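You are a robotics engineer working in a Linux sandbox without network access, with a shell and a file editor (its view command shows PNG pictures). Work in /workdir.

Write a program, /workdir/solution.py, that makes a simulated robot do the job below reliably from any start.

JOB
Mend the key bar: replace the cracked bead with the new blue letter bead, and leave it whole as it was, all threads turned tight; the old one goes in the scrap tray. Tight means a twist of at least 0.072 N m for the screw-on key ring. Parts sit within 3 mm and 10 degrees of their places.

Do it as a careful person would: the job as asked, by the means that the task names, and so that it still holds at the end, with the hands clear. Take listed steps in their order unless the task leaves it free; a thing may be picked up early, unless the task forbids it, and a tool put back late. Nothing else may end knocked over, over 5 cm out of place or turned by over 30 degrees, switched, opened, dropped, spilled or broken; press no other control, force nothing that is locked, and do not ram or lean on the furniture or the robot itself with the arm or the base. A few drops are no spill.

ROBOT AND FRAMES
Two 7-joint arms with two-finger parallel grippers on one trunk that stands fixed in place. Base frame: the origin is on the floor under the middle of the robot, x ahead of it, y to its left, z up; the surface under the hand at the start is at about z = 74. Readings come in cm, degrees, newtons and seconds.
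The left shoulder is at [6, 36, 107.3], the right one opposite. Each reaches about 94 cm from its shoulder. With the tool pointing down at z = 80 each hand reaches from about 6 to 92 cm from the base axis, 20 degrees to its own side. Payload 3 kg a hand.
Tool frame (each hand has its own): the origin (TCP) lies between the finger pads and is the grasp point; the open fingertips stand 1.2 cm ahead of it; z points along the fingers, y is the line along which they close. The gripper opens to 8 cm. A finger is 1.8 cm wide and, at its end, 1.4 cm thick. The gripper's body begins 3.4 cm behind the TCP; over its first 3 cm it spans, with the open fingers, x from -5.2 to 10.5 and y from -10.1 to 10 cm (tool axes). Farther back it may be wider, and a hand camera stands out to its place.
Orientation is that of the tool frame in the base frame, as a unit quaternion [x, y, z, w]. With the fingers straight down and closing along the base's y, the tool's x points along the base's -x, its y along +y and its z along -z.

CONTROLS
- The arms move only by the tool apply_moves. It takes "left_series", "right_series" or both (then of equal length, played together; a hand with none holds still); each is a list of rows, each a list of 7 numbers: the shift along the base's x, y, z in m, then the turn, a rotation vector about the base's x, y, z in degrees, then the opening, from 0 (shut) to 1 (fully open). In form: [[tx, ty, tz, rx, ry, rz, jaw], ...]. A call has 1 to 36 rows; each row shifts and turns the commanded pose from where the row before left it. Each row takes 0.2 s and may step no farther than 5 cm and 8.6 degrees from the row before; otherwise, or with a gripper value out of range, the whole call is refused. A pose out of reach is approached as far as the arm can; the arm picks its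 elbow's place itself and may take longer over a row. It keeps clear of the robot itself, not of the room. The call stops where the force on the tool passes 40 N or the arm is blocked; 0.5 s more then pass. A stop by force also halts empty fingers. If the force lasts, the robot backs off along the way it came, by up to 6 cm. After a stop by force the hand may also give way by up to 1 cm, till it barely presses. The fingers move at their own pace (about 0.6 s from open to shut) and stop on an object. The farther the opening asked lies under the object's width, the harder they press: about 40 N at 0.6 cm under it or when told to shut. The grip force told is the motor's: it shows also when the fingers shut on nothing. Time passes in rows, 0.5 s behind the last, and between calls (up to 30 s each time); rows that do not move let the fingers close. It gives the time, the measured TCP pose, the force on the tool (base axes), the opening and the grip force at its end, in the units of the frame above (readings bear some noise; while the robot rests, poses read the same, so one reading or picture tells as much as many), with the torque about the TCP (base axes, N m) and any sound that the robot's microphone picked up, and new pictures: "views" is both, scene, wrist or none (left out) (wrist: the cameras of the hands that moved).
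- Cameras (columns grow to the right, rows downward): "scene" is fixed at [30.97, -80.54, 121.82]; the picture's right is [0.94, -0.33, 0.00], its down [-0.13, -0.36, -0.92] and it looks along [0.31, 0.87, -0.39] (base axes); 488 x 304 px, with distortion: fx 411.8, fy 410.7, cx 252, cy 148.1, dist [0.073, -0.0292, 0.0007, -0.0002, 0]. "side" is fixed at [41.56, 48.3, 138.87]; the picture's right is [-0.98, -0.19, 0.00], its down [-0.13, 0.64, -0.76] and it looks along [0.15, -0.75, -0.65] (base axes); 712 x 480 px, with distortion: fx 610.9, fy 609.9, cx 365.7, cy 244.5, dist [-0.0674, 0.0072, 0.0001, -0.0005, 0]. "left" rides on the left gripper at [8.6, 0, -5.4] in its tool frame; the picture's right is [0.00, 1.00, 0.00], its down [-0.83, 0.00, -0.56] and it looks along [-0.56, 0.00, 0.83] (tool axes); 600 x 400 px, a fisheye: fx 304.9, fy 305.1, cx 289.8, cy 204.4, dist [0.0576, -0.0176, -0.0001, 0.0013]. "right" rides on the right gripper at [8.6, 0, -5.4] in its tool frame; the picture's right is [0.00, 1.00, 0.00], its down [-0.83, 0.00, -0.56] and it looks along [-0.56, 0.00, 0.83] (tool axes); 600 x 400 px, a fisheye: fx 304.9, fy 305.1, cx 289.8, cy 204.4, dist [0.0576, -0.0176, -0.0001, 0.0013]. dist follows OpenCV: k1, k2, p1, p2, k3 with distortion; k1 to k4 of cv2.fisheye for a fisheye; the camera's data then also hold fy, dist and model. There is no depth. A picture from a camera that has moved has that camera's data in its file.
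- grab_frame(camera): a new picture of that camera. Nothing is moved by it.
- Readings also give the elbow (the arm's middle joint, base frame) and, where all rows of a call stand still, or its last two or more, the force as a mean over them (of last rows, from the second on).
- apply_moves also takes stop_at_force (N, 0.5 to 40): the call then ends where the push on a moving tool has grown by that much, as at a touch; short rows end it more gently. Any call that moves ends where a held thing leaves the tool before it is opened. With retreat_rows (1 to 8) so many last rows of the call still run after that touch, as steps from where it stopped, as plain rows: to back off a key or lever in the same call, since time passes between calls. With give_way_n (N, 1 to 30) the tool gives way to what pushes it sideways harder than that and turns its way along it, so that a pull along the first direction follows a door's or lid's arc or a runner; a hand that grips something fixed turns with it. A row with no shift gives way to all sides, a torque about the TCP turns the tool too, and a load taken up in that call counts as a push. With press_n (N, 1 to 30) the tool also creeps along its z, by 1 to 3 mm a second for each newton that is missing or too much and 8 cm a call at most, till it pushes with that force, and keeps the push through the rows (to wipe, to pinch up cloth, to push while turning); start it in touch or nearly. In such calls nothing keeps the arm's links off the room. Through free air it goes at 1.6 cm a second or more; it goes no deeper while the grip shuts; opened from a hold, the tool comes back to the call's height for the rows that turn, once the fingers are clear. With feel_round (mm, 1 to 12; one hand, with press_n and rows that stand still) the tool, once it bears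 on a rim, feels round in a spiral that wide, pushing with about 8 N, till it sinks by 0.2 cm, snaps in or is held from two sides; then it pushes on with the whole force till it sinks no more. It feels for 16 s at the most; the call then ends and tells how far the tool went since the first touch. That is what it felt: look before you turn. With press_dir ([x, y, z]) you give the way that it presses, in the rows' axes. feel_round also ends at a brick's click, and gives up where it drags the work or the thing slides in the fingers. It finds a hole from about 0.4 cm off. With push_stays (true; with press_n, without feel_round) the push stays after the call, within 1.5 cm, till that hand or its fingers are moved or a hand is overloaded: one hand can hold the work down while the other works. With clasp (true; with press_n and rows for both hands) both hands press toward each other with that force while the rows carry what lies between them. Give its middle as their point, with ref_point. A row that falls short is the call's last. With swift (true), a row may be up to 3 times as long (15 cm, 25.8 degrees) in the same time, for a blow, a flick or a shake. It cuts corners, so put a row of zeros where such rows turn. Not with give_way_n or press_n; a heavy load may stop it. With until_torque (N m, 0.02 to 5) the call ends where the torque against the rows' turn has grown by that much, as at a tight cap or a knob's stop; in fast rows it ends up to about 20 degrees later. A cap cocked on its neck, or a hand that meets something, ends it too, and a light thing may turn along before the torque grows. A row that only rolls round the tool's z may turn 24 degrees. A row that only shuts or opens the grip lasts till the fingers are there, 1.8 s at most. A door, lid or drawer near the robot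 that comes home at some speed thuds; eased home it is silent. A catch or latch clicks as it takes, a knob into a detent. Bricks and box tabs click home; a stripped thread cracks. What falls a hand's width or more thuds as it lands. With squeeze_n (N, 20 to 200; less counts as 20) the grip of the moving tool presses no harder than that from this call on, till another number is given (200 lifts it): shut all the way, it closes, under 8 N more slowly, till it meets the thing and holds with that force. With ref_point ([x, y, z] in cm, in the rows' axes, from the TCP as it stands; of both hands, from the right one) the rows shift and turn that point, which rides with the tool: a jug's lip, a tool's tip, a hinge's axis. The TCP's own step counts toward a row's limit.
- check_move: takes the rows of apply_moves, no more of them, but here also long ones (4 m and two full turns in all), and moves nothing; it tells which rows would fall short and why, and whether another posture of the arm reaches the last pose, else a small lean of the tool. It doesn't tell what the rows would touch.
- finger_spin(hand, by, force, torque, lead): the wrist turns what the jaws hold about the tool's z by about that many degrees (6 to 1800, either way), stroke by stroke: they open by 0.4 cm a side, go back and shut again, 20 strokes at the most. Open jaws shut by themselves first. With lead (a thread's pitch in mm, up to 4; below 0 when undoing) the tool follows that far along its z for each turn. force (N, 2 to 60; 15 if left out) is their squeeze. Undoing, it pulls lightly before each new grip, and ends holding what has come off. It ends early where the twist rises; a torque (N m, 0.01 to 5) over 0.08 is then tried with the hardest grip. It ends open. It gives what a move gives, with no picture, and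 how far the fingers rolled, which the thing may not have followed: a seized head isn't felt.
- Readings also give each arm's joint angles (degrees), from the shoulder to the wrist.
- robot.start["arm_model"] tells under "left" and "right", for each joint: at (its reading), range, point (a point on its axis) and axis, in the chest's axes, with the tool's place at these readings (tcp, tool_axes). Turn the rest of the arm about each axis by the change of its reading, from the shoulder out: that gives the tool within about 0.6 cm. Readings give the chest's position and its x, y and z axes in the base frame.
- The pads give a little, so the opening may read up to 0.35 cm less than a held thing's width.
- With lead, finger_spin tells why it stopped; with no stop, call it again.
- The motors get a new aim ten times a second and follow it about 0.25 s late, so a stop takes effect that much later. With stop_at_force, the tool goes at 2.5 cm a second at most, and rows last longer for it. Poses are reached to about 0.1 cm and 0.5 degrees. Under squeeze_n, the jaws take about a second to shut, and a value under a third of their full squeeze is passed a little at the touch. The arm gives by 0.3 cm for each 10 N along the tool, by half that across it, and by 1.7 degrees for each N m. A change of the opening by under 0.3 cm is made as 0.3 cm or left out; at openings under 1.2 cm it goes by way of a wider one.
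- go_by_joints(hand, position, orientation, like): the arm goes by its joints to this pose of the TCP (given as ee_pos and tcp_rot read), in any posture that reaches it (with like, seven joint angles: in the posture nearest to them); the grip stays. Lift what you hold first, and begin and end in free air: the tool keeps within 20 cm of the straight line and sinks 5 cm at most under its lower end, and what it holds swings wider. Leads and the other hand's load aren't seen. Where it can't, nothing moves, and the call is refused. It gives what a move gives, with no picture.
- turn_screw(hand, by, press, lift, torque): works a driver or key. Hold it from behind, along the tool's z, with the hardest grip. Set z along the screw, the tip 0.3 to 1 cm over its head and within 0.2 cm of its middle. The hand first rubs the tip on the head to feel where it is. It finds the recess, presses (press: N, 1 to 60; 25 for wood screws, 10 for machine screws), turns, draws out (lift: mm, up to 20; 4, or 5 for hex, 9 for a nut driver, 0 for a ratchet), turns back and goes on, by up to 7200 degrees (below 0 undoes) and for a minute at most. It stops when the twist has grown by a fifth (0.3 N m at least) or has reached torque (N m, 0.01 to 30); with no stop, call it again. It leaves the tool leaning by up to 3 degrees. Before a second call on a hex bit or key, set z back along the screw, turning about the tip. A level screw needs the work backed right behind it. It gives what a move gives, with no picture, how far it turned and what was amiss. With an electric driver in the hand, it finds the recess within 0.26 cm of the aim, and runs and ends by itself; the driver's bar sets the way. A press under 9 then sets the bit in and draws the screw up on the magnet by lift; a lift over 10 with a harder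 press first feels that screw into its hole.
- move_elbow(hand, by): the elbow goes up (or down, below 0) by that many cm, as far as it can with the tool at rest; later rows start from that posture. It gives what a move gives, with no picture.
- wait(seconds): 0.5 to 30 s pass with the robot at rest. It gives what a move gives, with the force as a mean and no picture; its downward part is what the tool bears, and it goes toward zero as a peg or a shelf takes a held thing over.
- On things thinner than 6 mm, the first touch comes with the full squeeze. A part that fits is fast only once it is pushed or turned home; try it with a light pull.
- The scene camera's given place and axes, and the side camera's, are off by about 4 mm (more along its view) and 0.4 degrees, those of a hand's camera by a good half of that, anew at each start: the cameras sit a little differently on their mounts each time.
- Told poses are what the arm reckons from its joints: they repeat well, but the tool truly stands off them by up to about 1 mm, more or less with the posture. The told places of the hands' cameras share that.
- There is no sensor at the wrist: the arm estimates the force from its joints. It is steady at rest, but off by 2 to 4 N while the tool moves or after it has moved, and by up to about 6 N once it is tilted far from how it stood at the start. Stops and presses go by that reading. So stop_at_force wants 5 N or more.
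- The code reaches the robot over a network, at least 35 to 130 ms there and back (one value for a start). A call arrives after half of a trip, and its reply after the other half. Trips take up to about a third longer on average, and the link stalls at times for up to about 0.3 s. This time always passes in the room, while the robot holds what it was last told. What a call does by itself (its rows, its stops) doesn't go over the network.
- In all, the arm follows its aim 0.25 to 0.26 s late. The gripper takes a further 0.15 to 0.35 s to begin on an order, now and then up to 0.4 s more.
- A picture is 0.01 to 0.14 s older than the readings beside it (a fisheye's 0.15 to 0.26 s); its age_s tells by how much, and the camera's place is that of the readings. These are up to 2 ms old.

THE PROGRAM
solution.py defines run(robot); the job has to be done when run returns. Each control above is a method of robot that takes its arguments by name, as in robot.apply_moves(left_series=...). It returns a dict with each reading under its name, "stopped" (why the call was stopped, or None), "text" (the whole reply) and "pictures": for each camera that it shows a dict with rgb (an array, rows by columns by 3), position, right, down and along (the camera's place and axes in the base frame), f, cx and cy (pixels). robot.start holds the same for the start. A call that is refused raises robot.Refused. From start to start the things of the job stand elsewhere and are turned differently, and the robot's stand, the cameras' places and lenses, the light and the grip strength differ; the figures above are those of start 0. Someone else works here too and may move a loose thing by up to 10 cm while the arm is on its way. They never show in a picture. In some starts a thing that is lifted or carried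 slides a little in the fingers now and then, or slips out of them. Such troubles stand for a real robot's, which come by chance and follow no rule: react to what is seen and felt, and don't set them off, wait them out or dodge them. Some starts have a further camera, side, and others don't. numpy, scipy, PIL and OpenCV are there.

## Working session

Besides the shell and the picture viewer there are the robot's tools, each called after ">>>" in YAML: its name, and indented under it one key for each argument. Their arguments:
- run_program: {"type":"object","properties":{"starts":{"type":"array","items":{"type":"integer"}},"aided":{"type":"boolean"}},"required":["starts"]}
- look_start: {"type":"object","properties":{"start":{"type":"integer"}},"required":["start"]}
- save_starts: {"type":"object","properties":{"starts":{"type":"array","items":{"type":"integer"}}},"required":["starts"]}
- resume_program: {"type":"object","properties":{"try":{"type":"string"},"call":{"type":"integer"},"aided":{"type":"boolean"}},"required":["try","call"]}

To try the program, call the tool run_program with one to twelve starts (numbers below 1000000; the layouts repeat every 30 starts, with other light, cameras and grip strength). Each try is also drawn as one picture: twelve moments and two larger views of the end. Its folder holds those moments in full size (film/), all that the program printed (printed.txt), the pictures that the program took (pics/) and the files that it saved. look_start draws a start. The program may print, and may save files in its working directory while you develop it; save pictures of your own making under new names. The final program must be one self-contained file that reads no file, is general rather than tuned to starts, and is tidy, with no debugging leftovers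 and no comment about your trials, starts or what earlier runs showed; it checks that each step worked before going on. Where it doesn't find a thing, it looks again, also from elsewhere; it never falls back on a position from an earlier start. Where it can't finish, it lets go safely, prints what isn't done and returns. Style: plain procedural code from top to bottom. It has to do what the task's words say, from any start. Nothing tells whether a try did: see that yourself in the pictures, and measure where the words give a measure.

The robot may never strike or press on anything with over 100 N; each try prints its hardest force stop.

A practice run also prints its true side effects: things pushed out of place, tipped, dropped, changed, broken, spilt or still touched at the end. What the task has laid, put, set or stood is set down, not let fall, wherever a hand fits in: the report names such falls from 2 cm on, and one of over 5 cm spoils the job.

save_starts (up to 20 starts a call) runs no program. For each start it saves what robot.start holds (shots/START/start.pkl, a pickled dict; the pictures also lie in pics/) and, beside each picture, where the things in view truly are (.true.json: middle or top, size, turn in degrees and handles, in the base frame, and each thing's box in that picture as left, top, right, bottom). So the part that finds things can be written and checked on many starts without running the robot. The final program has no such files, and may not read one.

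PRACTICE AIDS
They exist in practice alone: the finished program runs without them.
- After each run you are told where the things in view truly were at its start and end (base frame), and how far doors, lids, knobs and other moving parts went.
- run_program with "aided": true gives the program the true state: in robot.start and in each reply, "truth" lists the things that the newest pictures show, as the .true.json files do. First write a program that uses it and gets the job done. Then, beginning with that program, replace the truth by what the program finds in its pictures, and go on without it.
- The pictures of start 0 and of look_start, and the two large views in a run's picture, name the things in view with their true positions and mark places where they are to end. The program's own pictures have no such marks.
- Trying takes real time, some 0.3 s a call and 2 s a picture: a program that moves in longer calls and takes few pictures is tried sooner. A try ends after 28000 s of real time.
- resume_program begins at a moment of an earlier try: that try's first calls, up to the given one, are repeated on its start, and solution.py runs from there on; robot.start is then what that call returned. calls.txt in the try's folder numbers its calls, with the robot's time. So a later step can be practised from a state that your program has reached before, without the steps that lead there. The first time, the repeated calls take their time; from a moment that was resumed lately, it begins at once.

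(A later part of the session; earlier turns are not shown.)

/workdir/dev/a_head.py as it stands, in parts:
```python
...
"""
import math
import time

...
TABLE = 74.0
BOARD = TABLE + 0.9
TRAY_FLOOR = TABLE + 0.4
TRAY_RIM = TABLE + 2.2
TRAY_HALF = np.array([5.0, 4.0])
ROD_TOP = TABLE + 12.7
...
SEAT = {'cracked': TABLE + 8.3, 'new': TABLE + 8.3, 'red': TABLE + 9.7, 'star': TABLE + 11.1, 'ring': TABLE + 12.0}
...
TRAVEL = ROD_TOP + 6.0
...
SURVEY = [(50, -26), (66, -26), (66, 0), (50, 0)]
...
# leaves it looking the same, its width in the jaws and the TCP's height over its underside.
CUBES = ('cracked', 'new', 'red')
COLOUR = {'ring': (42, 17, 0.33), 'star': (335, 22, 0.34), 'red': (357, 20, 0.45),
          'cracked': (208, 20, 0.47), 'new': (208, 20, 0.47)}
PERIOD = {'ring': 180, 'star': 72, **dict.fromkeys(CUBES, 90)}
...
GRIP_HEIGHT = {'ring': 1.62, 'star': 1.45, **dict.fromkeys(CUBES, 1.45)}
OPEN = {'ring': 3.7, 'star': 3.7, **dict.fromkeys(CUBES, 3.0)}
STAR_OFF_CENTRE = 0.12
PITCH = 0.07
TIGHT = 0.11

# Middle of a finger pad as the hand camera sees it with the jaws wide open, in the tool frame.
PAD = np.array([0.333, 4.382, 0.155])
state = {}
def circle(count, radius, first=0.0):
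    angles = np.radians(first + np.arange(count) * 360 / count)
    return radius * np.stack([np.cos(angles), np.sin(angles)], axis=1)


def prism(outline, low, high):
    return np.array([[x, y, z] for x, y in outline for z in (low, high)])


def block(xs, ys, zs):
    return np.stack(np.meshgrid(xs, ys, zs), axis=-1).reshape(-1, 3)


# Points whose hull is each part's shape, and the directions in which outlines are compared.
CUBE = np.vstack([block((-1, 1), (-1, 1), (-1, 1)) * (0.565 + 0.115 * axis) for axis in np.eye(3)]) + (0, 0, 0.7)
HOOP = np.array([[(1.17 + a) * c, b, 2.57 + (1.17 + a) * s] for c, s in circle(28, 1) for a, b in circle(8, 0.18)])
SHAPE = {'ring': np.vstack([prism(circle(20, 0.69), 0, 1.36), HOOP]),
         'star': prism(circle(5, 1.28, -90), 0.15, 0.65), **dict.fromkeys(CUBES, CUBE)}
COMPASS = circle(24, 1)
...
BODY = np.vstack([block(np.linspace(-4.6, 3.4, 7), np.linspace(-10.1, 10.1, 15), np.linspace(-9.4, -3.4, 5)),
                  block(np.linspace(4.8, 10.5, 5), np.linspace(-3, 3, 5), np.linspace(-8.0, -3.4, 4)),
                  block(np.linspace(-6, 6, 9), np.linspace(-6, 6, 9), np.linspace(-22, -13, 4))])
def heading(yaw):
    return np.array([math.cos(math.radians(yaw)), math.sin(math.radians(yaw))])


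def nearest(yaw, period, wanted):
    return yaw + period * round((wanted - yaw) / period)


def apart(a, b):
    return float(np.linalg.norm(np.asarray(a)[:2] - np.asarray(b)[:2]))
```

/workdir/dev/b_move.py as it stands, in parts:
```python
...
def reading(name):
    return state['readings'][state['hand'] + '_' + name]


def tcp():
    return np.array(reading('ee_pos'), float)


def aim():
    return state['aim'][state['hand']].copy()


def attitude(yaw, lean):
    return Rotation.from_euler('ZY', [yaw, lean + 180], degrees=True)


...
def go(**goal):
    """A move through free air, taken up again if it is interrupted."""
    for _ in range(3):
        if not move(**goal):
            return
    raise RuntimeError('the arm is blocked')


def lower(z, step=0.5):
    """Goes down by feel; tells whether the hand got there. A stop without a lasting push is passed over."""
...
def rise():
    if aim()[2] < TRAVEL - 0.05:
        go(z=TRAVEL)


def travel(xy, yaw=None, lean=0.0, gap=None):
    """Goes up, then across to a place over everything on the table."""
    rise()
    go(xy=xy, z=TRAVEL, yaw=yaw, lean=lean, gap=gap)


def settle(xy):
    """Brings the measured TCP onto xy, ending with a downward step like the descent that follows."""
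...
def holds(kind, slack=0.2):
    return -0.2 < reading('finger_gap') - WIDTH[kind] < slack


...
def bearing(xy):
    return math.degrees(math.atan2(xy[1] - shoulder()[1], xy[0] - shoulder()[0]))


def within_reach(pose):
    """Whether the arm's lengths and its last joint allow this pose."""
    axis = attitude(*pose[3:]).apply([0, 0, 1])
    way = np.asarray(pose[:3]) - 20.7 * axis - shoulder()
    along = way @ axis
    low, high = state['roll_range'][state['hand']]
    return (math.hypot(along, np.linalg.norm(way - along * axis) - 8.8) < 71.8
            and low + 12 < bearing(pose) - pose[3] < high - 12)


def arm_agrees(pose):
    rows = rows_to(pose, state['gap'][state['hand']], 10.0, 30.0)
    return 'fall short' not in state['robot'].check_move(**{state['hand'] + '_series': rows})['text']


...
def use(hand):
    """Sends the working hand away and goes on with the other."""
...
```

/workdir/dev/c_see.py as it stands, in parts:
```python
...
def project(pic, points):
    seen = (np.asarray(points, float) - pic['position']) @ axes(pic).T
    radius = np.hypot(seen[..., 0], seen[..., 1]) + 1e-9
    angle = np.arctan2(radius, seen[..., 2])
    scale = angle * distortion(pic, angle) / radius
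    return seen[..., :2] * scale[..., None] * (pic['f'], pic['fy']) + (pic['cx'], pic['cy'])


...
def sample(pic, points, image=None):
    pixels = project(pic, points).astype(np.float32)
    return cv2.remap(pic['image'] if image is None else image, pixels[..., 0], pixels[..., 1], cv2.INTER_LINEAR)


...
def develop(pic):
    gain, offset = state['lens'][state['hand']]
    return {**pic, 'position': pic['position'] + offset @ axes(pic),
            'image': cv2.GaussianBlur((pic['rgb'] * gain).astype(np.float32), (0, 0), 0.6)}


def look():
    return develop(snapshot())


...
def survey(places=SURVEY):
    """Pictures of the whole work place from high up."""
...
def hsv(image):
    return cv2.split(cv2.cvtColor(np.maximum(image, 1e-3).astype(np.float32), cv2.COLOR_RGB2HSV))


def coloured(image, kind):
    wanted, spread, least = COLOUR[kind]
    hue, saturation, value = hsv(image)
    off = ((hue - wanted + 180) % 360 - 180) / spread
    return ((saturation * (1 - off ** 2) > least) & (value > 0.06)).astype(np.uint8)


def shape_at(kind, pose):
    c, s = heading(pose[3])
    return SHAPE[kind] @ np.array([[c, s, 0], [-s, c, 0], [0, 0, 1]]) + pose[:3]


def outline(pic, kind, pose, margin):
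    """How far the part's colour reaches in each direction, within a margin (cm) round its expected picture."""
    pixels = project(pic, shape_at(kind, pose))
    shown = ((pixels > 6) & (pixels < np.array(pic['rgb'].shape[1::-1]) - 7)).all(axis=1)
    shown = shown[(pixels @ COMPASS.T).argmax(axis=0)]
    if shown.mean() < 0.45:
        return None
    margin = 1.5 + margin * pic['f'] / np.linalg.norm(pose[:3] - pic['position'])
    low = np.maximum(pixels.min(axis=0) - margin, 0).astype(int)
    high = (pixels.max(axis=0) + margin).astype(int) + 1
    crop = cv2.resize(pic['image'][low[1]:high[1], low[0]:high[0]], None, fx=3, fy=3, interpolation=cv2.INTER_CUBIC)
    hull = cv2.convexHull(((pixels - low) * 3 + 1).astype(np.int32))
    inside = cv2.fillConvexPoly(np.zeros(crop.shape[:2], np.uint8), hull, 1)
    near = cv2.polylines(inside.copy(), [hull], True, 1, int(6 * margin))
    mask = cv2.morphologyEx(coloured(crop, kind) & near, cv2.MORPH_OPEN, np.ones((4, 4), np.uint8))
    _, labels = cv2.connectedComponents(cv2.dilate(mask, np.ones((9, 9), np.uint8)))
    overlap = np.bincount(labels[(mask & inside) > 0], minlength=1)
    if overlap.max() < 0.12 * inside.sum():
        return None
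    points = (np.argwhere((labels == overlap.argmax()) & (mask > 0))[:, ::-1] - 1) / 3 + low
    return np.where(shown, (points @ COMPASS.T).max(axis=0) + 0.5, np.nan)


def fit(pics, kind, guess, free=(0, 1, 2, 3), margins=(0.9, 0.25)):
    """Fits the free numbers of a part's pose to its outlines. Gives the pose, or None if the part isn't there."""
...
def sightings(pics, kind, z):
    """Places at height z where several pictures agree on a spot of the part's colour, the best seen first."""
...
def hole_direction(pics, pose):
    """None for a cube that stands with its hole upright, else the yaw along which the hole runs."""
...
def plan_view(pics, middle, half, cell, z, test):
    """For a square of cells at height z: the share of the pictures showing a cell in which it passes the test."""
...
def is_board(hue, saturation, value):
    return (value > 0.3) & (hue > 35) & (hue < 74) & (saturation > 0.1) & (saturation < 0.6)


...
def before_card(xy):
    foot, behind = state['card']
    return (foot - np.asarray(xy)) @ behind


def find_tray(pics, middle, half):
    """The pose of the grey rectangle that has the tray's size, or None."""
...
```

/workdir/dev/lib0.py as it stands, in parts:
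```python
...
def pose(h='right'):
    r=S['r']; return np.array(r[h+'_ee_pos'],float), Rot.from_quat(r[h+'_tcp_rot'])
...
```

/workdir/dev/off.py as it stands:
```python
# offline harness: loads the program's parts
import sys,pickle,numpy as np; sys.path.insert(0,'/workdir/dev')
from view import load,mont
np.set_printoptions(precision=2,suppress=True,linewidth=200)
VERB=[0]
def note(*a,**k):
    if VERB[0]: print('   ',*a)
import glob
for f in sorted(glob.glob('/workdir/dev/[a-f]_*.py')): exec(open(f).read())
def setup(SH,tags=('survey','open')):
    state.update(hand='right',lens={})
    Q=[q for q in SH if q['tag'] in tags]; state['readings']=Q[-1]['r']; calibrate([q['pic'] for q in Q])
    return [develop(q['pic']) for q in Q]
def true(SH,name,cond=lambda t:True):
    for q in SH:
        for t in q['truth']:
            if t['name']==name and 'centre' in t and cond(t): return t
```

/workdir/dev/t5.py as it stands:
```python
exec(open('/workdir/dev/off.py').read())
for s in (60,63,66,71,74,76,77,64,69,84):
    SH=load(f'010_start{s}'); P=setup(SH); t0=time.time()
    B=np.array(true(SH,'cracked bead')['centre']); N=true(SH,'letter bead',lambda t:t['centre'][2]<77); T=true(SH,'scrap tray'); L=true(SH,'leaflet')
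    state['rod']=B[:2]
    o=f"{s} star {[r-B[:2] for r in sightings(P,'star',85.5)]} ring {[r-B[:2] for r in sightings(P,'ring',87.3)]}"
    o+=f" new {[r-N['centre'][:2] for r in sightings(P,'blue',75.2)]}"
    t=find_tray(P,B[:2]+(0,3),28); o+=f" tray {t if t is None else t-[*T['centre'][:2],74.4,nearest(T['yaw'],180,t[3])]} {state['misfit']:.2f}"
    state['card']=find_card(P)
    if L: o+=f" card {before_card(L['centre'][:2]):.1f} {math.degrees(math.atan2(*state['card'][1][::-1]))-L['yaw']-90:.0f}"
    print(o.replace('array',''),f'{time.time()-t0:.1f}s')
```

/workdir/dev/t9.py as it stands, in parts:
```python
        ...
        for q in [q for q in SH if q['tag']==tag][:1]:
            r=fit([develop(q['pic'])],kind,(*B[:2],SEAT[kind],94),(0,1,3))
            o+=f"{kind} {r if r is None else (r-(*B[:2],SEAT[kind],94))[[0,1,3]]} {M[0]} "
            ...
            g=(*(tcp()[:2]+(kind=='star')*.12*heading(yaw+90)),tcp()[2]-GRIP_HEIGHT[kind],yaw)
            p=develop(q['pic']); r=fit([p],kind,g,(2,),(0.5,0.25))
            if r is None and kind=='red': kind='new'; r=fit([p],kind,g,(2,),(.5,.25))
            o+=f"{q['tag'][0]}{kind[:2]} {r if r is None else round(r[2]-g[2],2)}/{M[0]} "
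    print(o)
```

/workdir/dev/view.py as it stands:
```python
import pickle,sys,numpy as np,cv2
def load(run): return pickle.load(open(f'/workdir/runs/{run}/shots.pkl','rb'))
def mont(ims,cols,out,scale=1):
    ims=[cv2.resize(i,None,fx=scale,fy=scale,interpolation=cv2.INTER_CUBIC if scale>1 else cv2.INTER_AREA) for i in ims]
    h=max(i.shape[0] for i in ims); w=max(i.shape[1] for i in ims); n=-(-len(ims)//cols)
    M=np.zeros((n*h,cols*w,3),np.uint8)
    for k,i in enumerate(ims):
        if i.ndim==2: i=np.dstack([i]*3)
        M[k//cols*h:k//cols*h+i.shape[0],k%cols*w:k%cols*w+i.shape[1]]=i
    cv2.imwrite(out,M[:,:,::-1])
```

View /workdir/v/a.png

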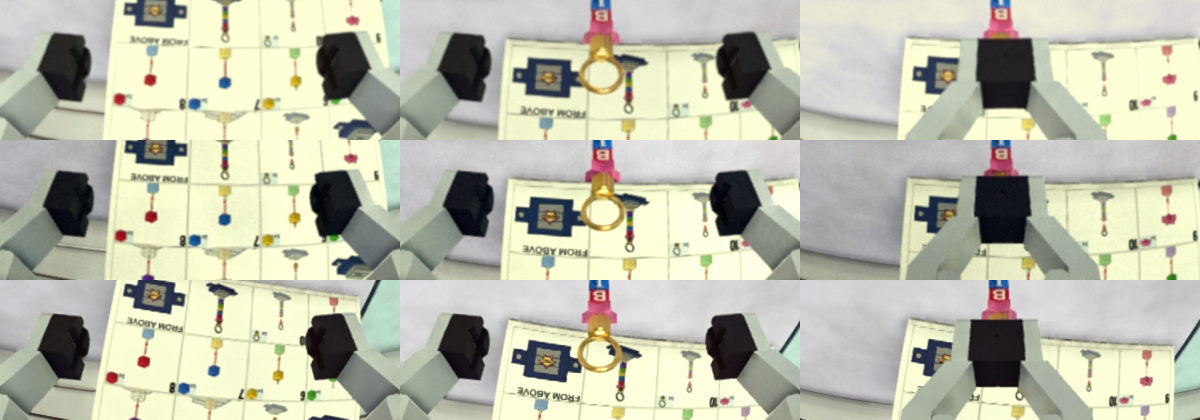

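```bash
cd /workdir; python3 - <<'EOF'
s=open('dev/c_see.py').read()
s=s.replace('''    hue, saturation, value = hsv(image)
    off = ((hue - wanted + 180) % 360 - 180) / spread
    return ((saturation * (1 - off ** 2) > least) & (value > 0.06)).astype(np.uint8)''','''    hue, saturation, _ = hsv(image + 0.1)
    off = ((hue - wanted + 180) % 360 - 180) / spread
    return (saturation * (1 - off ** 2) > least).astype(np.uint8)''')
s=s.replace('''    shown = shown[(pixels @ COMPASS.T).argmax(axis=0)]
''','''    shown = shown[(pixels @ COMPASS.T).argmax(axis=0)]
    if kind == 'star' and abs(pose[2] - SEAT['star']) < 1:
        shown &= COMPASS[:, 1] > -0.75
''')
open('dev/c_see.py','w').write(s)
s=open('dev/a_head.py').read()
s=s.replace('''COLOUR = {'ring': (42, 17, 0.33), 'star': (335, 22, 0.34), 'red': (357, 20, 0.45),
          'cracked': (208, 20, 0.47), 'new': (208, 20, 0.47)}''','''COLOUR = {'ring': (42, 17, 0.3), 'star': (335, 20, 0.32), 'red': (357, 20, 0.42),
          'cracked': (208, 20, 0.43), 'new': (208, 20, 0.43)}''')
open('dev/a_head.py','w').write(s)
s=open('dev/t9.py').read()
s=s.replace("SEAT[kind],94),(0,1,3))","SEAT[kind],94),(0,1,3),(.4,.15))").replace("g,(2,),(0.5,0.25))","g,(0,1),(0.4,0.12))").replace("g,(2,),(.5,.25))","g,(0,1),(.4,.12))").replace("round(r[2]-g[2],2)","((r-g)[[1,0]]*100).round().astype(int)").replace("if r is None and kind=='red'","if kind=='red' and q['tag'][0]=='r' and 'rne' not in o")
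open('dev/t9.py','w').write(s)
EOF
python3 dev/t9.py; python3 dev/t8.py | head -1; python3 dev/t5.py | cut -c1-150
```

```text
2 star [-0.03  0.18 -0.9 ] 0.8 red [ 0.02 -0.29 -0.45] 0.6 cracked [ 0.01 -0.15 -0.05] 0.8 
      held: ori [35 -6]/1.1 lst None/4.4 ost None/4.5 lre [-15  -1]/1.8 ore [-21  -8]/1.6 lcr [-27  -1]/1.4 ocr [-19  -5]/2.2 rne [-16 -19]/1.1 rre [ 0 -2]/1.6 rst None/5.1 rri [-4 -2]/1.3 
32 star [-0.16  0.2   0.45] 0.8 red [-0.13  0.18  1.48] 0.8 cracked [-0.13  0.1   1.17] 0.5 
      held: ori [ 43 -18]/0.9 lst [ -8 -15]/2.6 ost [ -8 -20]/1.1 lre [  0 -13]/2.6 ore [ -7 -14]/0.9 lcr [ -1 -13]/0.8 ocr None/5.3 rne [ 5 -4]/1.2 rre [  0 -12]/0.6 rst [ 18 -25]/2.0 rri [ 12 -12]/0.8 
5 star [ 0.04 -0.07  4.84] 0.5 red [0.01 0.04 0.75] 0.2 cracked [ 0.03 -0.15  0.97] 0.7 
      held: ori [31  3]/0.9 lst None/3.8 ost [2 5]/2.4 lre [1 3]/2.1 ore [7 2]/0.8 lcr [-1  1]/2.4 ocr [4 0]/0.9 rne [ -4 -34]/1.0 rre [-4  1]/1.1 rst [3 5]/2.3 rri [-29   6]/0.8 
35 star [-0.08  0.04 -0.44] 0.6 red [-0.11 -0.01  0.13] 0.3 cracked [-0.1  -0.04  0.69] 0.5 
      held: ori None/4.9 lst [-25  -4]/1.9 ost [-10  -4]/1.3 lre [-14  -7]/0.6 ore [-18  -3]/1.0 lcr [-14  -9]/0.7 ocr [-26  -5]/0.7 rne [  5 -31]/1.0 rre [-11  -4]/0.8 rst [-14  -4]/1.3 rri [-25  -2]/1.7 
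7 star [-0.08  0.   -1.08] 0.8 red [-0.02  0.04 -0.75] 0.4 cracked [-0.04 -0.03  0.58] 0.3 
      held: ori [32  8]/0.8 lst None/4.2 ost None/5.0 lre [-16   8]/2.1 ore [-17   6]/2.5 lcr None/4.0 ocr None/6.3 rne [  9 -17]/1.1 rre [-2  8]/1.9 rst None/3.7 rri [7 4]/0.4 
37 star [ 0.01 -0.03 -0.9 ] 0.5 red [ 0.    0.07 -0.79] 0.2 cracked [ 0.03  0.07 -0.19] 0.7 
      held: ori [40  0]/1.2 lst None/4.9 ost None/4.2 lre [-11   3]/1.4 ore [-6  5]/1.5 lcr [-5 -2]/1.0 ocr None/3.6 rne [ 7 -2]/1.3 rre [-8  2]/1.7 rst None/4.3 rri [2 0]/0.9 
19 star [-0.06  0.38 -2.76] 1.1 red [-0.01  0.09  0.48] 0.4 cracked [-0.04  0.16  2.23] 0.6 
      held: ori [51  4]/1.2 lst None/4.7 ost None/4.3 lre [17  5]/2.6 ore [10  6]/2.5 lcr [2 3]/2.5 ocr None/7.3 rne [-5 -1]/1.0 rre [9 4]/1.8 rst None/4.7 rri [10  2]/1.2 
25 star [-0.07 -0.01 -0.4 ] 0.4 red [-0.07 -0.21 -0.5 ] 0.4 cracked [-0.02 -0.24  0.81] 0.9 
      held: ori [ 21 -13]/0.7 lst [-16 -13]/3.2 ost [-37  -1]/2.0 lre [-25  -9]/1.3 ore [-22 -14]/2.1 lcr [-12 -10]/0.7 ocr None/4.3 rne [-11 -11]/2.0 rre [ -9 -10]/1.8 rst [-42  -2]/2.2 rri [-15 -10]/1.3 
26 star [0.01 0.32 2.01] 0.9 red [0.01 0.18 1.14] 0.5 cracked [0.01 0.26 1.51] 0.6 
      held: ori [34 -1]/0.5 lst None/4.4 ost None/3.7 lre [5 6]/2.0 ore [4 5]/1.7 lcr [-1  6]/1.1 ocr None/6.7 rne None/5.2 rre [8 0]/1.6 rst None/4.7 rri [-11   3]/0.5 
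15 star [ 0.05 -0.17  1.82] 0.9 red [ 0.08 -0.07  0.48] 0.3 cracked [ 0.11 -0.2   0.43] 0.5 
      held: ori [20 -1]/1.7 lst None/3.9 ost None/4.0 lre [-24   5]/2.5 ore [-33   4]/1.1 lcr [-26   7]/1.2 ocr [-22   3]/2.3 rne None/5.9 rre [-13   2]/1.7 rst None/4.9 rri [-25   8]/0.6 Traceback (most recent call last):
  File "/workdir/dev/t8.py", line 25, in <module>
    item('blue','letter bead',['look2 new','look new'])
    ~~~~^^^^^^^^^^^^^^^^^^^^^^^^^^^^^^^^^^^^^^^^^^^^^^^
  File "/workdir/dev/t8.py", line 18, in item
    p=develop(d[t]['pic']); o=outline(p,kind,q,.4); del p['image'],p['rgb']
                              ~~~~~~~^^^^^^^^^^^^^
  File "<string>", line 103, in outline
  File "<string>", line 98, in shape_at
KeyError: 'blue'
Traceback (most recent call last):
  File "/workdir/dev/t5.py", line 7, in <module>
    o+=f" new {[r-N['centre'][:2] for r in sightings(P,'blue',75.2)]}"
                                           ~~~~~~~~~^^^^^^^^^^^^^^^
  File "<string>", line 153, in sightings
  File "<string>", line 90, in coloured
KeyError: 'blue'
```

```bash
cd /workdir; sed -i "s/'blue'/'new'/g" dev/t5.py dev/t8.py; python3 dev/t8.py | head -1; python3 dev/t5.py | cut -c1-150
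cat > dev/t9.py <<'EOF'
exec(open('/workdir/dev/off.py').read())
for s in (2,32,5,35,7,37,19,25,26,15):
    SH=load(f'009_start{s}'); setup(SH); o=f'{s} '; n=0
    for q in SH:
        w=q['tag'].split()[0]
        if w in('regrip','lifted','over','grip','aim') and 'ring' not in q['tag'] or w in('regrip','aim'):
            kind={'star':'star','lett':'red','crac':'cracked','scre':'ring'}[q['tag'].split()[1][:4]]
            n+=w=='regrip'
            if n==1: kind='new'
            state['readings']=q['r']
            yaw=(Rotation.from_quat(q['r']['right_tcp_rot'])*attitude(0,0).inv()).as_euler('ZYX',degrees=True)[0]
            g=np.array((*(tcp()[:2]+(kind=='star')*.12*heading(yaw+90)),tcp()[2]-GRIP_HEIGHT[kind],yaw))
            p=develop(q['pic']); e=(project(p,shape_at(kind,g))@COMPASS.T).max(0); r=outline(p,kind,g,.4)
            if 'grip' in w: o+=f'| {kind[:2]} '
            o+=f"{np.nan if r is None else np.median((r-e)[16:21]):.1f} "
    print(o)
EOF
python3 dev/t9.py
```

```text
[-0.049, 0.023, 0.043] {'cr': 0.713, 'ch': 1.379, 'rz': 2.567, 'rr': 1.167, 'rw': 0.194, 'sr': 1.298, 'sl': 0.177, 'sh': 0.647, 'ce': 0.697, 'rd': 0.13} [0.8 0.8 0.8]
2 | st nan 2.0 4.8 | re 2.4 3.3 4.6 | cr 3.2 5.0 2.9 | ne 4.5 4.0 | re 0.2 1.8 | st 1.0 1.1 | ri -0.0 12.7 
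32 | st nan 1.4 2.2 | re 1.1 0.8 1.5 | cr 2.4 0.4 -1.9 | ne 0.9 0.2 | re 0.2 0.9 | st -3.8 1.1 | ri -3.0 10.7 
5 | st nan 0.1 1.3 | re -0.4 0.4 -1.2 | cr -0.6 0.8 -0.1 | ne 5.9 3.2 | re 0.5 1.6 | st 1.2 1.5 | ri 4.9 11.0 
35 | st nan 5.1 2.2 | re 3.4 2.7 3.3 | cr 3.1 2.7 4.6 | ne 6.0 5.1 | re 2.1 3.0 | st 3.1 4.9 | ri 4.7 11.5 
7 | st nan 4.4 4.0 | re 3.5 3.7 3.8 | cr 0.6 2.3 -1.1 | ne 3.2 1.2 | re 1.0 0.8 | st 0.2 0.3 | ri -1.6 9.9 
37 | st nan -1.6 3.2 | re 2.0 2.5 1.7 | cr 1.3 0.7 0.1 | ne 0.7 -0.0 | re 1.7 2.3 | st 3.9 2.4 | ri -0.8 9.7 
19 | st nan -3.2 -2.7 | re -2.8 -2.2 -1.2 | cr 0.0 -0.6 -0.5 | ne 0.5 0.4 | re -1.2 nan | st -2.3 -0.6 | ri -2.2 11.9 
25 | st nan 2.5 6.1 | re 5.4 5.0 4.7 | cr 2.0 2.4 0.4 | ne 2.3 3.9 | re 2.3 1.5 | st 6.5 4.5 | ri 1.3 11.5 
26 | st nan -0.9 0.7 | re 0.4 -0.5 0.1 | cr -0.9 0.0 -9.8 | ne -6.3 -0.3 | re -0.9 -0.6 | st -2.4 -1.6 | ri 1.7 9.2 
15 | st nan 3.4 6.3 | re 4.1 5.6 6.4 | cr 4.1 4.6 3.6 | ne 11.4 11.9 | re 2.4 3.8 | st -2.4 -1.8 | ri 4.1 11.3 Traceback (most recent call last):
  File "/workdir/dev/t5.py", line 8, in <module>
    t=find_tray(P,B[:2]+(0,3),28); o+=f" tray {t if t is None else t-[*T['centre'][:2],74.4,nearest(T['yaw'],180,t[3])]} {state['misfit']:.2f}"
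                                                                                                                          ~~~~~^^^^^^^^^^
KeyError: 'misfit'
```

```bash
cd /workdir; sed -i "s/ {state\['misfit'\]:.2f}//" dev/t5.py; python3 dev/t5.py | cut -c1-200 | sed 's/ring.*new/new/'
python3 - <<'EOF'
s=open('/workdir/dev/a_head.py').read()
s=s.replace("(0.565 + 0.115 * axis)","(0.57 + 0.13 * axis)").replace("circle(20, 0.69), 0, 1.36","circle(20, 0.71), 0, 1.38").replace("circle(8, 0.18)","circle(8, 0.19)").replace("circle(5, 1.28, -90), 0.15, 0.65","circle(5, 1.29, -90), 0.17, 0.65")
open('/workdir/dev/a_head.py','w').write(s)
s=open('/workdir/dev/c_see.py').read().rstrip('\n')+'''


def look_round(xy, z, yaw=None):
    """Two pictures from over a place, a quarter turn apart; the hand ends at the yaw given, if any."""
    yaws = [0, 90 if state['hand'] == 'right' else -90]
    if yaw is not None:
        yaws = [yaw + (90 if yaw < bearing(xy) + yaws[1] / 2 else -90), yaw]
    elif abs(aim()[3] - yaws[1]) < abs(aim()[3]):
        yaws.reverse()
    if apart(xy, aim()) > 1.5 or aim()[2] < z - 0.05:
        travel(xy, yaws[0])
    go(yaw=yaws[0], lean=0)
    go(xy=xy, z=z)
    first = look()
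    go(yaw=yaws[1])
    return [first, look()]


def side_view(pic, across, heights, ahead=0.0):
    """The picture of an upright sheet through the rod that faces the camera."""
    side = pic['right'][:2] / np.linalg.norm(pic['right'][:2])
    foot = state['rod'] + ahead * np.array([-side[1], side[0]]) * np.sign(np.cross(side, pic['position'][:2] - state['rod']))
    return sample(pic, np.array([[[*(foot + offset * side), z] for offset in across] for z in heights])), side


def centre_on(pics, low, high, width):
    """Corrects the rod's place by the brass of this width that shows between two heights. Tells whether it did."""
    across, sides, offsets = np.arange(-1.2, 1.201, 0.02), [], []
    for pic in pics:
        image, side = side_view(pic, across, np.linspace(low, high, 24))
        brass = [across[row > 0] for row in coloured(image, 'ring')]
        middles = [(row[0] + row[-1]) / 2 for row in brass if len(row) and abs(row[-1] - row[0] - width) < 0.18]
        note('side', len(middles), np.round(np.percentile(middles or [9], [10, 50, 90]), 3), np.median([np.ptp(r) for r in brass if len(r)] or [0]).round(2))  #DEV
        if len(middles) < 6:
            return False
        sides.append(side)
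        offsets.append(np.median(middles))
    state['rod'] = state['rod'] + np.linalg.solve(sides, offsets)
    note('rod', state['rod'], rod=1)  #DEV
    return True


def jaw_middle():
    """How far the middle between the gripping fingers stands from the TCP along the tool's y."""
    pic, turn = look(), Rotation.from_quat(reading('tcp_rot'))
    finger = block(np.linspace(-0.8, 0.8, 9), reading('finger_gap') / 2 + np.arange(0.1, 1.6, 0.04), [0.2])

    def likeness(shift):
        both = [sample(pic, (tcp() + turn.apply(finger * (1, sign, 1) + (0, shift, 0)))[None]) for sign in (1, -1)]
        return np.corrcoef([np.sqrt(image.mean(axis=2)[0]) for image in both])[0, 1]

    note('jaw', round(max(np.arange(-0.2, 0.201, 0.01), key=likeness), 2))  #DEV
    return max(np.arange(-0.2, 0.201, 0.01), key=likeness)


'''
s=s.replace("foot = state['rod'] + ahead * np.array([-side[1], side[0]]) * np.sign(np.cross(side, pic['position'][:2] - state['rod']))","foot = state['rod'] + ahead * (pic['position'][:2] - state['rod']) / apart(pic['position'], state['rod'])")
open('/workdir/dev/c_see.py','w').write(s)
EOF
cat > dev/d_plan.py <<'EOF'
# ---------------------------------------------------------------- choosing poses and places

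def ground_plan(pics, middle, part=None, tray=None):
    """Heights of what lies round a place, as (corner, cells). The part to be taken and the tray's floor are left free."""
    table, cells = plan_view(pics, middle, 24, 0.25, TABLE, is_table)
    board, _ = plan_view(pics, middle, 24, 0.25, BOARD, is_board)
    heights = np.where(table > 0.3, TABLE, np.where(board > 0.3, BOARD, TABLE + 2.7)).astype(np.float32)
    heights = cv2.morphologyEx(heights, cv2.MORPH_CLOSE, np.ones((4, 4), np.uint8))
    if tray is not None:
        beyond = (np.abs((cells - tray[:2]) @ np.array([heading(tray[3]), heading(tray[3] + 90)]).T) - TRAY_HALF)
        heights[beyond.max(axis=-1) < 0.5] = TRAY_RIM
        heights[beyond.max(axis=-1) < -0.7] = TRAY_FLOOR
    for kind, pose in state['loose'].items():
        near = np.linalg.norm(cells - pose[:2], axis=-1)
        if kind == part:
            heights[near < OPEN[kind] / 2 + 0.1] = pose[2]
        elif kind != state['held']:
            heights[near < 1.3] = pose[2] + SHAPE[kind][:, 2].max() + 0.2
    heights = cv2.dilate(heights, np.ones((3, 3), np.uint8))
    heights[np.linalg.norm(cells - state['rod'], axis=-1) < 1.6] = TRAVEL - 2.2 if state['ring_on'] else ROD_TOP + 0.4
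    return cells[0, 0], np.maximum(heights, TABLE + np.minimum((0.8 - before_card(cells)) * 2.7, 27))


def overlap(ground, pose, gap):
    """How much of the hand would be in the things round it, coming straight down to this pose."""
    corner, heights = ground
    across = gap / 2 + np.linspace(0.2, 1.4, 4)
    fingers = block(np.linspace(-0.9, 0.9, 5), [*across, *-across], [1.2, 0, -1.7])
    points = pose[:3] + attitude(*pose[3:]).apply(np.vstack([fingers, BODY]))
    rows, columns = np.clip(np.round((points[:, :2] - corner) / 0.25).astype(int), 0, len(heights) - 1).T
    return np.clip(heights[rows, columns] - points[:, 2], 0, 1).sum()


def choose(ground, options):
    """Of options (reluctance, pose, gap, ...), the best one in reach, with its cost; overlap costs dearly."""
    rated = [(option[0] + 2 * overlap(ground, *option[1:3]), *option[1:]) for option in options if within_reach(option[1])]
    for option in sorted(rated, key=lambda option: option[0])[:20]:
        if arm_agrees(option[1]):
            note('choice', len(rated), round(option[0], 1), *option[1:], round(overlap(ground, *option[1:3]), 1))  #DEV
            return option
    return None


def yaws_like(yaw, period):
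    return [nearest(yaw, period, 0) + turn for turn in np.arange(-360, 361, period)]


def pose_for(centre, yaw, lean, hold):
    """The hand's pose that has this point at the place hold of the tool frame."""
    return np.array([*(centre - attitude(yaw, lean).apply(hold)), yaw, lean])


def grip_point(kind, pose):
    return np.array([*pose[:2], pose[2] + GRIP_HEIGHT[kind] - 0.75])


def square_hold(kind):
    return np.array([0, STAR_OFF_CENTRE * (kind == 'star'), 0.75])


def grips(kind, pose, leans, skews=(0,), shifts=(0,)):
    """Ways to take a part, as options whose last item is the place of the part's grip point in the tool frame."""
    options = []
    for lean, skew, shift in itertools.product(leans, skews, shifts):
        cos, sin = heading(lean)
        hold = square_hold(kind) + (shift, 0, 0.45 - (0.45 - 0.9 * abs(sin) - shift * sin) / cos)
        for yaw in yaws_like(pose[3] + skew, PERIOD[kind]):
            reluctance = abs(lean) / 20 + abs(skew) / 20 + 3 * max(0, hold[2] - 1.1) + abs(yaw - easy_yaw()) / 200
            for gap in (OPEN[kind], OPEN[kind] - 0.6):
                options.append((reluctance + OPEN[kind] - gap, pose_for(grip_point(kind, pose), yaw, lean, hold), gap, hold))
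    return options


def free_spots():
    """Places on the bare table with room for the hand all round, the handiest first."""
    share, cells = plan_view(state['views'], state['rod'], 22, 0.5, TABLE, is_table)
    room = 0.5 * cv2.distanceTransform(np.pad(share > 0.4, 1).astype(np.uint8), cv2.DIST_L2, 5)[1:-1, 1:-1]
    for kind, pose in state['loose'].items():
        if kind != state['held']:
            room = np.minimum(room, np.linalg.norm(cells - pose[:2], axis=-1) - 1.4)
    distance = np.linalg.norm(cells - state['rod'], axis=-1)
    usable = (distance > 13) & (distance < 22) & (before_card(cells) > 13) & (room > 2.5)
    for hand in ('right', state['hand']):
        usable &= np.linalg.norm(cells - state['shoulder'][hand][:2], axis=-1) < 76
    order = np.argsort((distance - 8 * np.minimum(room, 4.5))[usable])
    if not len(order):
        raise RuntimeError('there is no free place on the table')
    return cells[usable][order]


EOF
cat > dev/e_parts.py <<'EOF'
# ---------------------------------------------------------------- loose parts

def over(xy):
    """The place nearest to xy over which the upright hand can turn freely."""
    place = np.array(xy[:2], float)
    for _ in range(60):
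        if within_reach((*place, TRAVEL, 0, 0)) and before_card(place) > 8:
            break
        place -= heading(bearing(place))
    return place


def candidates(pics, kind, near):
    """Sightings of a loose part that aren't something else, the nearest first."""
    others = [pose for other, pose in state['loose'].items() if other != kind]
    places = [place for place in sightings(pics, kind, TABLE + 1.1 + 0.6 * (kind == 'ring'))
              if before_card(place) > -0.5 and apart(place, state['rod']) < 48
              and all(apart(place, other) > 1.3 for other in others)]
    return sorted(places, key=lambda place: apart(place, near))[:3]


def on_surface(pics, pose):
    """The pose with its height set to the table's or the board's."""
    felt = np.mean([is_board(*hsv(sample(pic, prism(pose[:2] + circle(24, 1.9), BOARD, BOARD)[None]))) for pic in pics])
    return np.array([*pose[:2], BOARD if 2 * felt - 1 + (pose[2] - TABLE - 0.4) / 0.45 > 0 else TABLE, pose[3]])


def locate(kind):
    """Looks for a loose part where it was last, then all over. Gives its pose and the pictures that show it."""
    places = [state['loose'][kind][:2]]
    for _ in range(3):
        for place in places:
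            pics = look_round(over(place), TRAVEL)
            for spot in candidates(pics, kind, place):
                pose = fit(pics, kind, (*spot, TABLE + 0.4, 0))
                if pose is not None and TABLE - 1 < pose[2] < TABLE + 3.5:
                    state['loose'][kind] = on_surface(pics, pose)
                    return state['loose'][kind], pics
        state['views'] = survey()
        places = candidates(state['views'], kind, state['loose'][kind])
    raise RuntimeError(f'the {NAME[kind]} is not to be found')


def take(kind, pose, gap):
    """Comes down to this pose, grips and lifts. Tells whether the part came along."""
    if apart(pose, aim()) > 1.0 or abs(pose[3] - aim()[3]) > 15 or abs(pose[4] - aim()[4]) > 1:
        travel(pose[:2], pose[3], pose[4], gap)
    go(xy=pose[:2], yaw=pose[3], gap=gap)
    if lower(min(aim()[2], pose[2] + 2.0)):
        settle(pose[:2])
        if lower(pose[2], step=0.3) or tcp()[2] < pose[2] + 0.45:
            go(gap=0)
            note('gripped', kind, reading('finger_gap'), reading('grip_force'), held=kind)  #DEV
    if holds(kind):
        state['held'] = kind
        go(z=aim()[2] + 1.0, step=0.5)
    else:
        go(gap=gap)
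    rise()
    return carries(kind)


def carries(kind):
    if state['held'] == kind and not holds(kind):
        note('LOST', kind, held=kind)  #DEV
        state['held'] = None
    return state['held'] == kind


def set_down(kind, pose, gap):
    """Takes the held part to this pose, lowers it till it stands and lets go."""
    state['loose'][kind] = np.array([*pose[:2], TABLE, pose[3]])
    travel(pose[:2], pose[3], pose[4])
    if carries(kind) and lower(pose[2] + 1.0):
        lower(pose[2] - 0.15, step=0.15)
    if carries(kind) and tcp()[2] > pose[2] + 1.5:
        rise()
        return
    note('setting', kind, round(tcp()[2] - pose[2], 2), reading('wrist_force'), held=kind)  #DEV
    go(gap=gap)
    state['held'] = None
    rise()


def park(kind, hold, lean=0.0, tilt=0.0):
    """Stands the held part on a free spot. It was taken at a lean that is less than this one by the tilt."""
    for attempt in range(3):
        if not carries(kind):
            return
        spots = free_spots()[40 * attempt::20][:1 if lean == 0 else 8]
        height = GRIP_HEIGHT[kind] - 0.75 + 0.7 * (np.abs(heading(tilt)).sum() - 1)
        options = [(rank / 4 + abs(turn) / 200, pose_for((*spot, TABLE + height), aim()[3] + turn, lean, hold), OPEN[kind])
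                   for rank, spot in enumerate(spots) for turn in range(-180, 181, 30)]
        choice = choose(ground_plan(state['views'], spots[0]), options)
        if choice:
            set_down(kind, *choice[1:])
    if carries(kind):
        raise RuntimeError(f'the {NAME[kind]} could not be put down')


def bring_out(kind, pose, hole, ground):
    """Moves a part from an awkward place to a free spot. A bead that lies on its side is stood up, if there is room."""
    skews = (0, -15, 15, -30, 30) if kind in CUBES else (0, -12, 12)
    options = grips(kind, pose, (0, -10, 10, -18, 20, 28, 35, 41), skews, (-0.3, 0, 0.3))
    tipping = []
    if hole is not None:
        tipping = [option for option in grips(kind, pose, (TIPPING[0],), shifts=(-0.15,))
                   if abs(option[1][3] - nearest(hole, 180, option[1][3])) < 10]
    choice = choose(ground, tipping)
    tips = choice is not None and choice[0] < 4
    if not tips:
        choice = choose(ground, options)
    if choice is None or choice[0] > 12 and state['hand'] == 'right' and 'left' not in state['lens']:
        use('left' if state['hand'] == 'right' else 'right')
        return
    _, grip, gap, hold = choice
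    if take(kind, grip, gap):
        park(kind, hold, *((TIPPING[1], TIPPING[1] - TIPPING[0]) if tips else (grip[4], 0)))
        use('right')


def fetch(kind):
    """Takes a loose part so that it stands upright and centred between the jaws."""
    for _ in range(10):
        pose, pics = locate(kind)
        hole = hole_direction(pics, pose) if kind in ('new', 'red') else None
        ground = ground_plan(pics, pose, kind)
        roomy = state['hand'] == 'right' and apart(pose, state['rod']) > 12 and before_card(pose) > 11
        choice = choose(ground, grips(kind, pose, (0,))) if roomy and hole is None else None
        if choice is None or choice[0] > 2.5:
            bring_out(kind, pose, hole, ground)
            continue
        _, grip, gap, hold = choice
        go(gap=OPEN[kind])
        pics = look_round(pose[:2], pose[2] + SHAPE[kind][:, 2].max() + 4.2, grip[3])
        close = fit(pics, kind, pose)
        if close is not None:
            close = on_surface(pics, close)
            state['loose'][kind] = close
            if take(kind, pose_for(grip_point(kind, close), nearest(close[3], PERIOD[kind], grip[3]), 0, hold), gap):
                return
    raise RuntimeError(f'the {NAME[kind]} could not be picked up')


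def look_for_tray():
    """Looks for the tray where it was last, then all over."""
    if state.get('tray') is not None:
        travel(over(state['tray']), 0)
        tray = find_tray([look()], state['tray'], 12)
        if tray is not None and apart(tray, state['tray']) < 2:
            return tray
    for shift in (0, 14, -14):
        state['views'] = survey([(x, y + shift) for x, y in SURVEY])
        state['tray'] = find_tray(state['views'], state['rod'] + (0, 3 + shift), 30)
        if state['tray'] is not None:
            return state['tray']
    raise RuntimeError('the scrap tray is not to be found')


def scrap():
    """Lays the cracked bead in the tray."""
    for _ in range(4):
        if not carries('cracked'):
            fetch('cracked')
        tray = look_for_tray()
        along, across = heading(tray[3]), heading(tray[3] + 90)
        options = []
        for a, b, lean in itertools.product((0, -1, 1, -2, 2), (0, -1, 1), (0, -10, 10, -18, 20, 28)):
            centre = (*(tray[:2] + a * along + b * across), TRAY_FLOOR + 0.7 * np.abs(heading(lean)).sum())
            options += [(math.hypot(a, b) / 2 + abs(lean) / 12 + abs(yaw - aim()[3]) / 200,
                         pose_for(centre, yaw, lean, square_hold('cracked')), 2.3) for yaw in yaws_like(tray[3], 30)]
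        choice = choose(ground_plan(state['views'], tray, tray=tray), options)
        if choice is None:
            raise RuntimeError('the scrap tray is out of reach')
        set_down('cracked', *choice[1:])
        if state['held'] is None:
            pose, pics = locate('cracked')
            seen = find_tray(pics, tray, 16)
            tray = tray if seen is None else seen
            if (np.abs([heading(tray[3]), heading(tray[3] + 90)] @ (pose - tray)[:2]) < TRAY_HALF - 0.5).all():
                return
    raise RuntimeError('the cracked bead is not in the tray')


EOF
python3 - <<'EOF'
s=open('/workdir/dev/a_head.py').read()
s=s.replace("import math\n","import itertools\nimport math\n").replace("TIGHT = 0.11\n","TIGHT = 0.11\nTIPPING = (-18, 44)\n").replace("CUBES = ('cracked', 'new', 'red')\n","NAME = {'ring': 'key ring', 'star': 'star bead', 'red': 'red bead', 'cracked': 'cracked bead', 'new': 'new bead'}\nCUBES = ('cracked', 'new', 'red')\n")
open('/workdir/dev/a_head.py','w').write(s)
s=open('/workdir/dev/b_move.py').read()
s=s.replace("def within_reach(",'''def easy_yaw():
    return 90 if state['hand'] == 'right' else -90


def within_reach(''')
open('/workdir/dev/b_move.py','w').write(s)
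s=open('/workdir/dev/c_see.py').read()
s=s.replace("yaws = [0, 90 if state['hand'] == 'right' else -90]","yaws = [0, easy_yaw()]")
open('/workdir/dev/c_see.py','w').write(s)
EOF
```

```text
60 star [([-0.67,  0.49])] new [([-0.1 ,  0.02])] tray [0. 0. 0. 0.] card -9.2 -1 0.2s
63 star [([-0.62,  0.01])] new [([-0.38, -0.16])] tray [-0.2 -0.1  0.   2. ] card -8.5 0 0.2s
66 star [([-0.71, -0.01])] new [([-0.2 , -0.01])] tray [-0.05  0.1   0.    2.  ] card -8.5 1 0.2s
71 star [([-0.9 , -0.58])] new [([-0.7 , -0.53])] tray [-0.5 -0.5  0.   0. ] card -9.6 -1 0.2s
74 star [([-0.97, -0.38])] new [([-0.63, -0.33])] tray [-0.25 -0.25  0.    0.  ] card -9.3 -1 0.2s
76 star [([-0.79, -0.44])] new [([-0.29,  0.15])] tray [-0.25 -0.25  0.    0.  ] card -8.9 1 0.3s
77 star [([-0.37, -0.05])] new [([-0.17, -0.01])] tray [ 0.   -0.25  0.    0.  ] card -9.3 0 0.3s
64 star [([-1.01, -0.12])] new [([0.29, 0.06]), ([-17.08, -57.67])] tray [-0.25 -0.25  0.    0.  ] 0.3s
69 star [([-0.7, -0.1])] new [([-0.15, -0.05])] tray [ 0.05  0.05  0.   -2.  ] card -8.7 2 0.3s
84 star [([-0.6 , -0.46])] new [([ 0.32, -0.26]), ([-10.94,  14.77])] tray [-0.05 -0.05  0.    1.  ] card -9.0 1 0.3s
```

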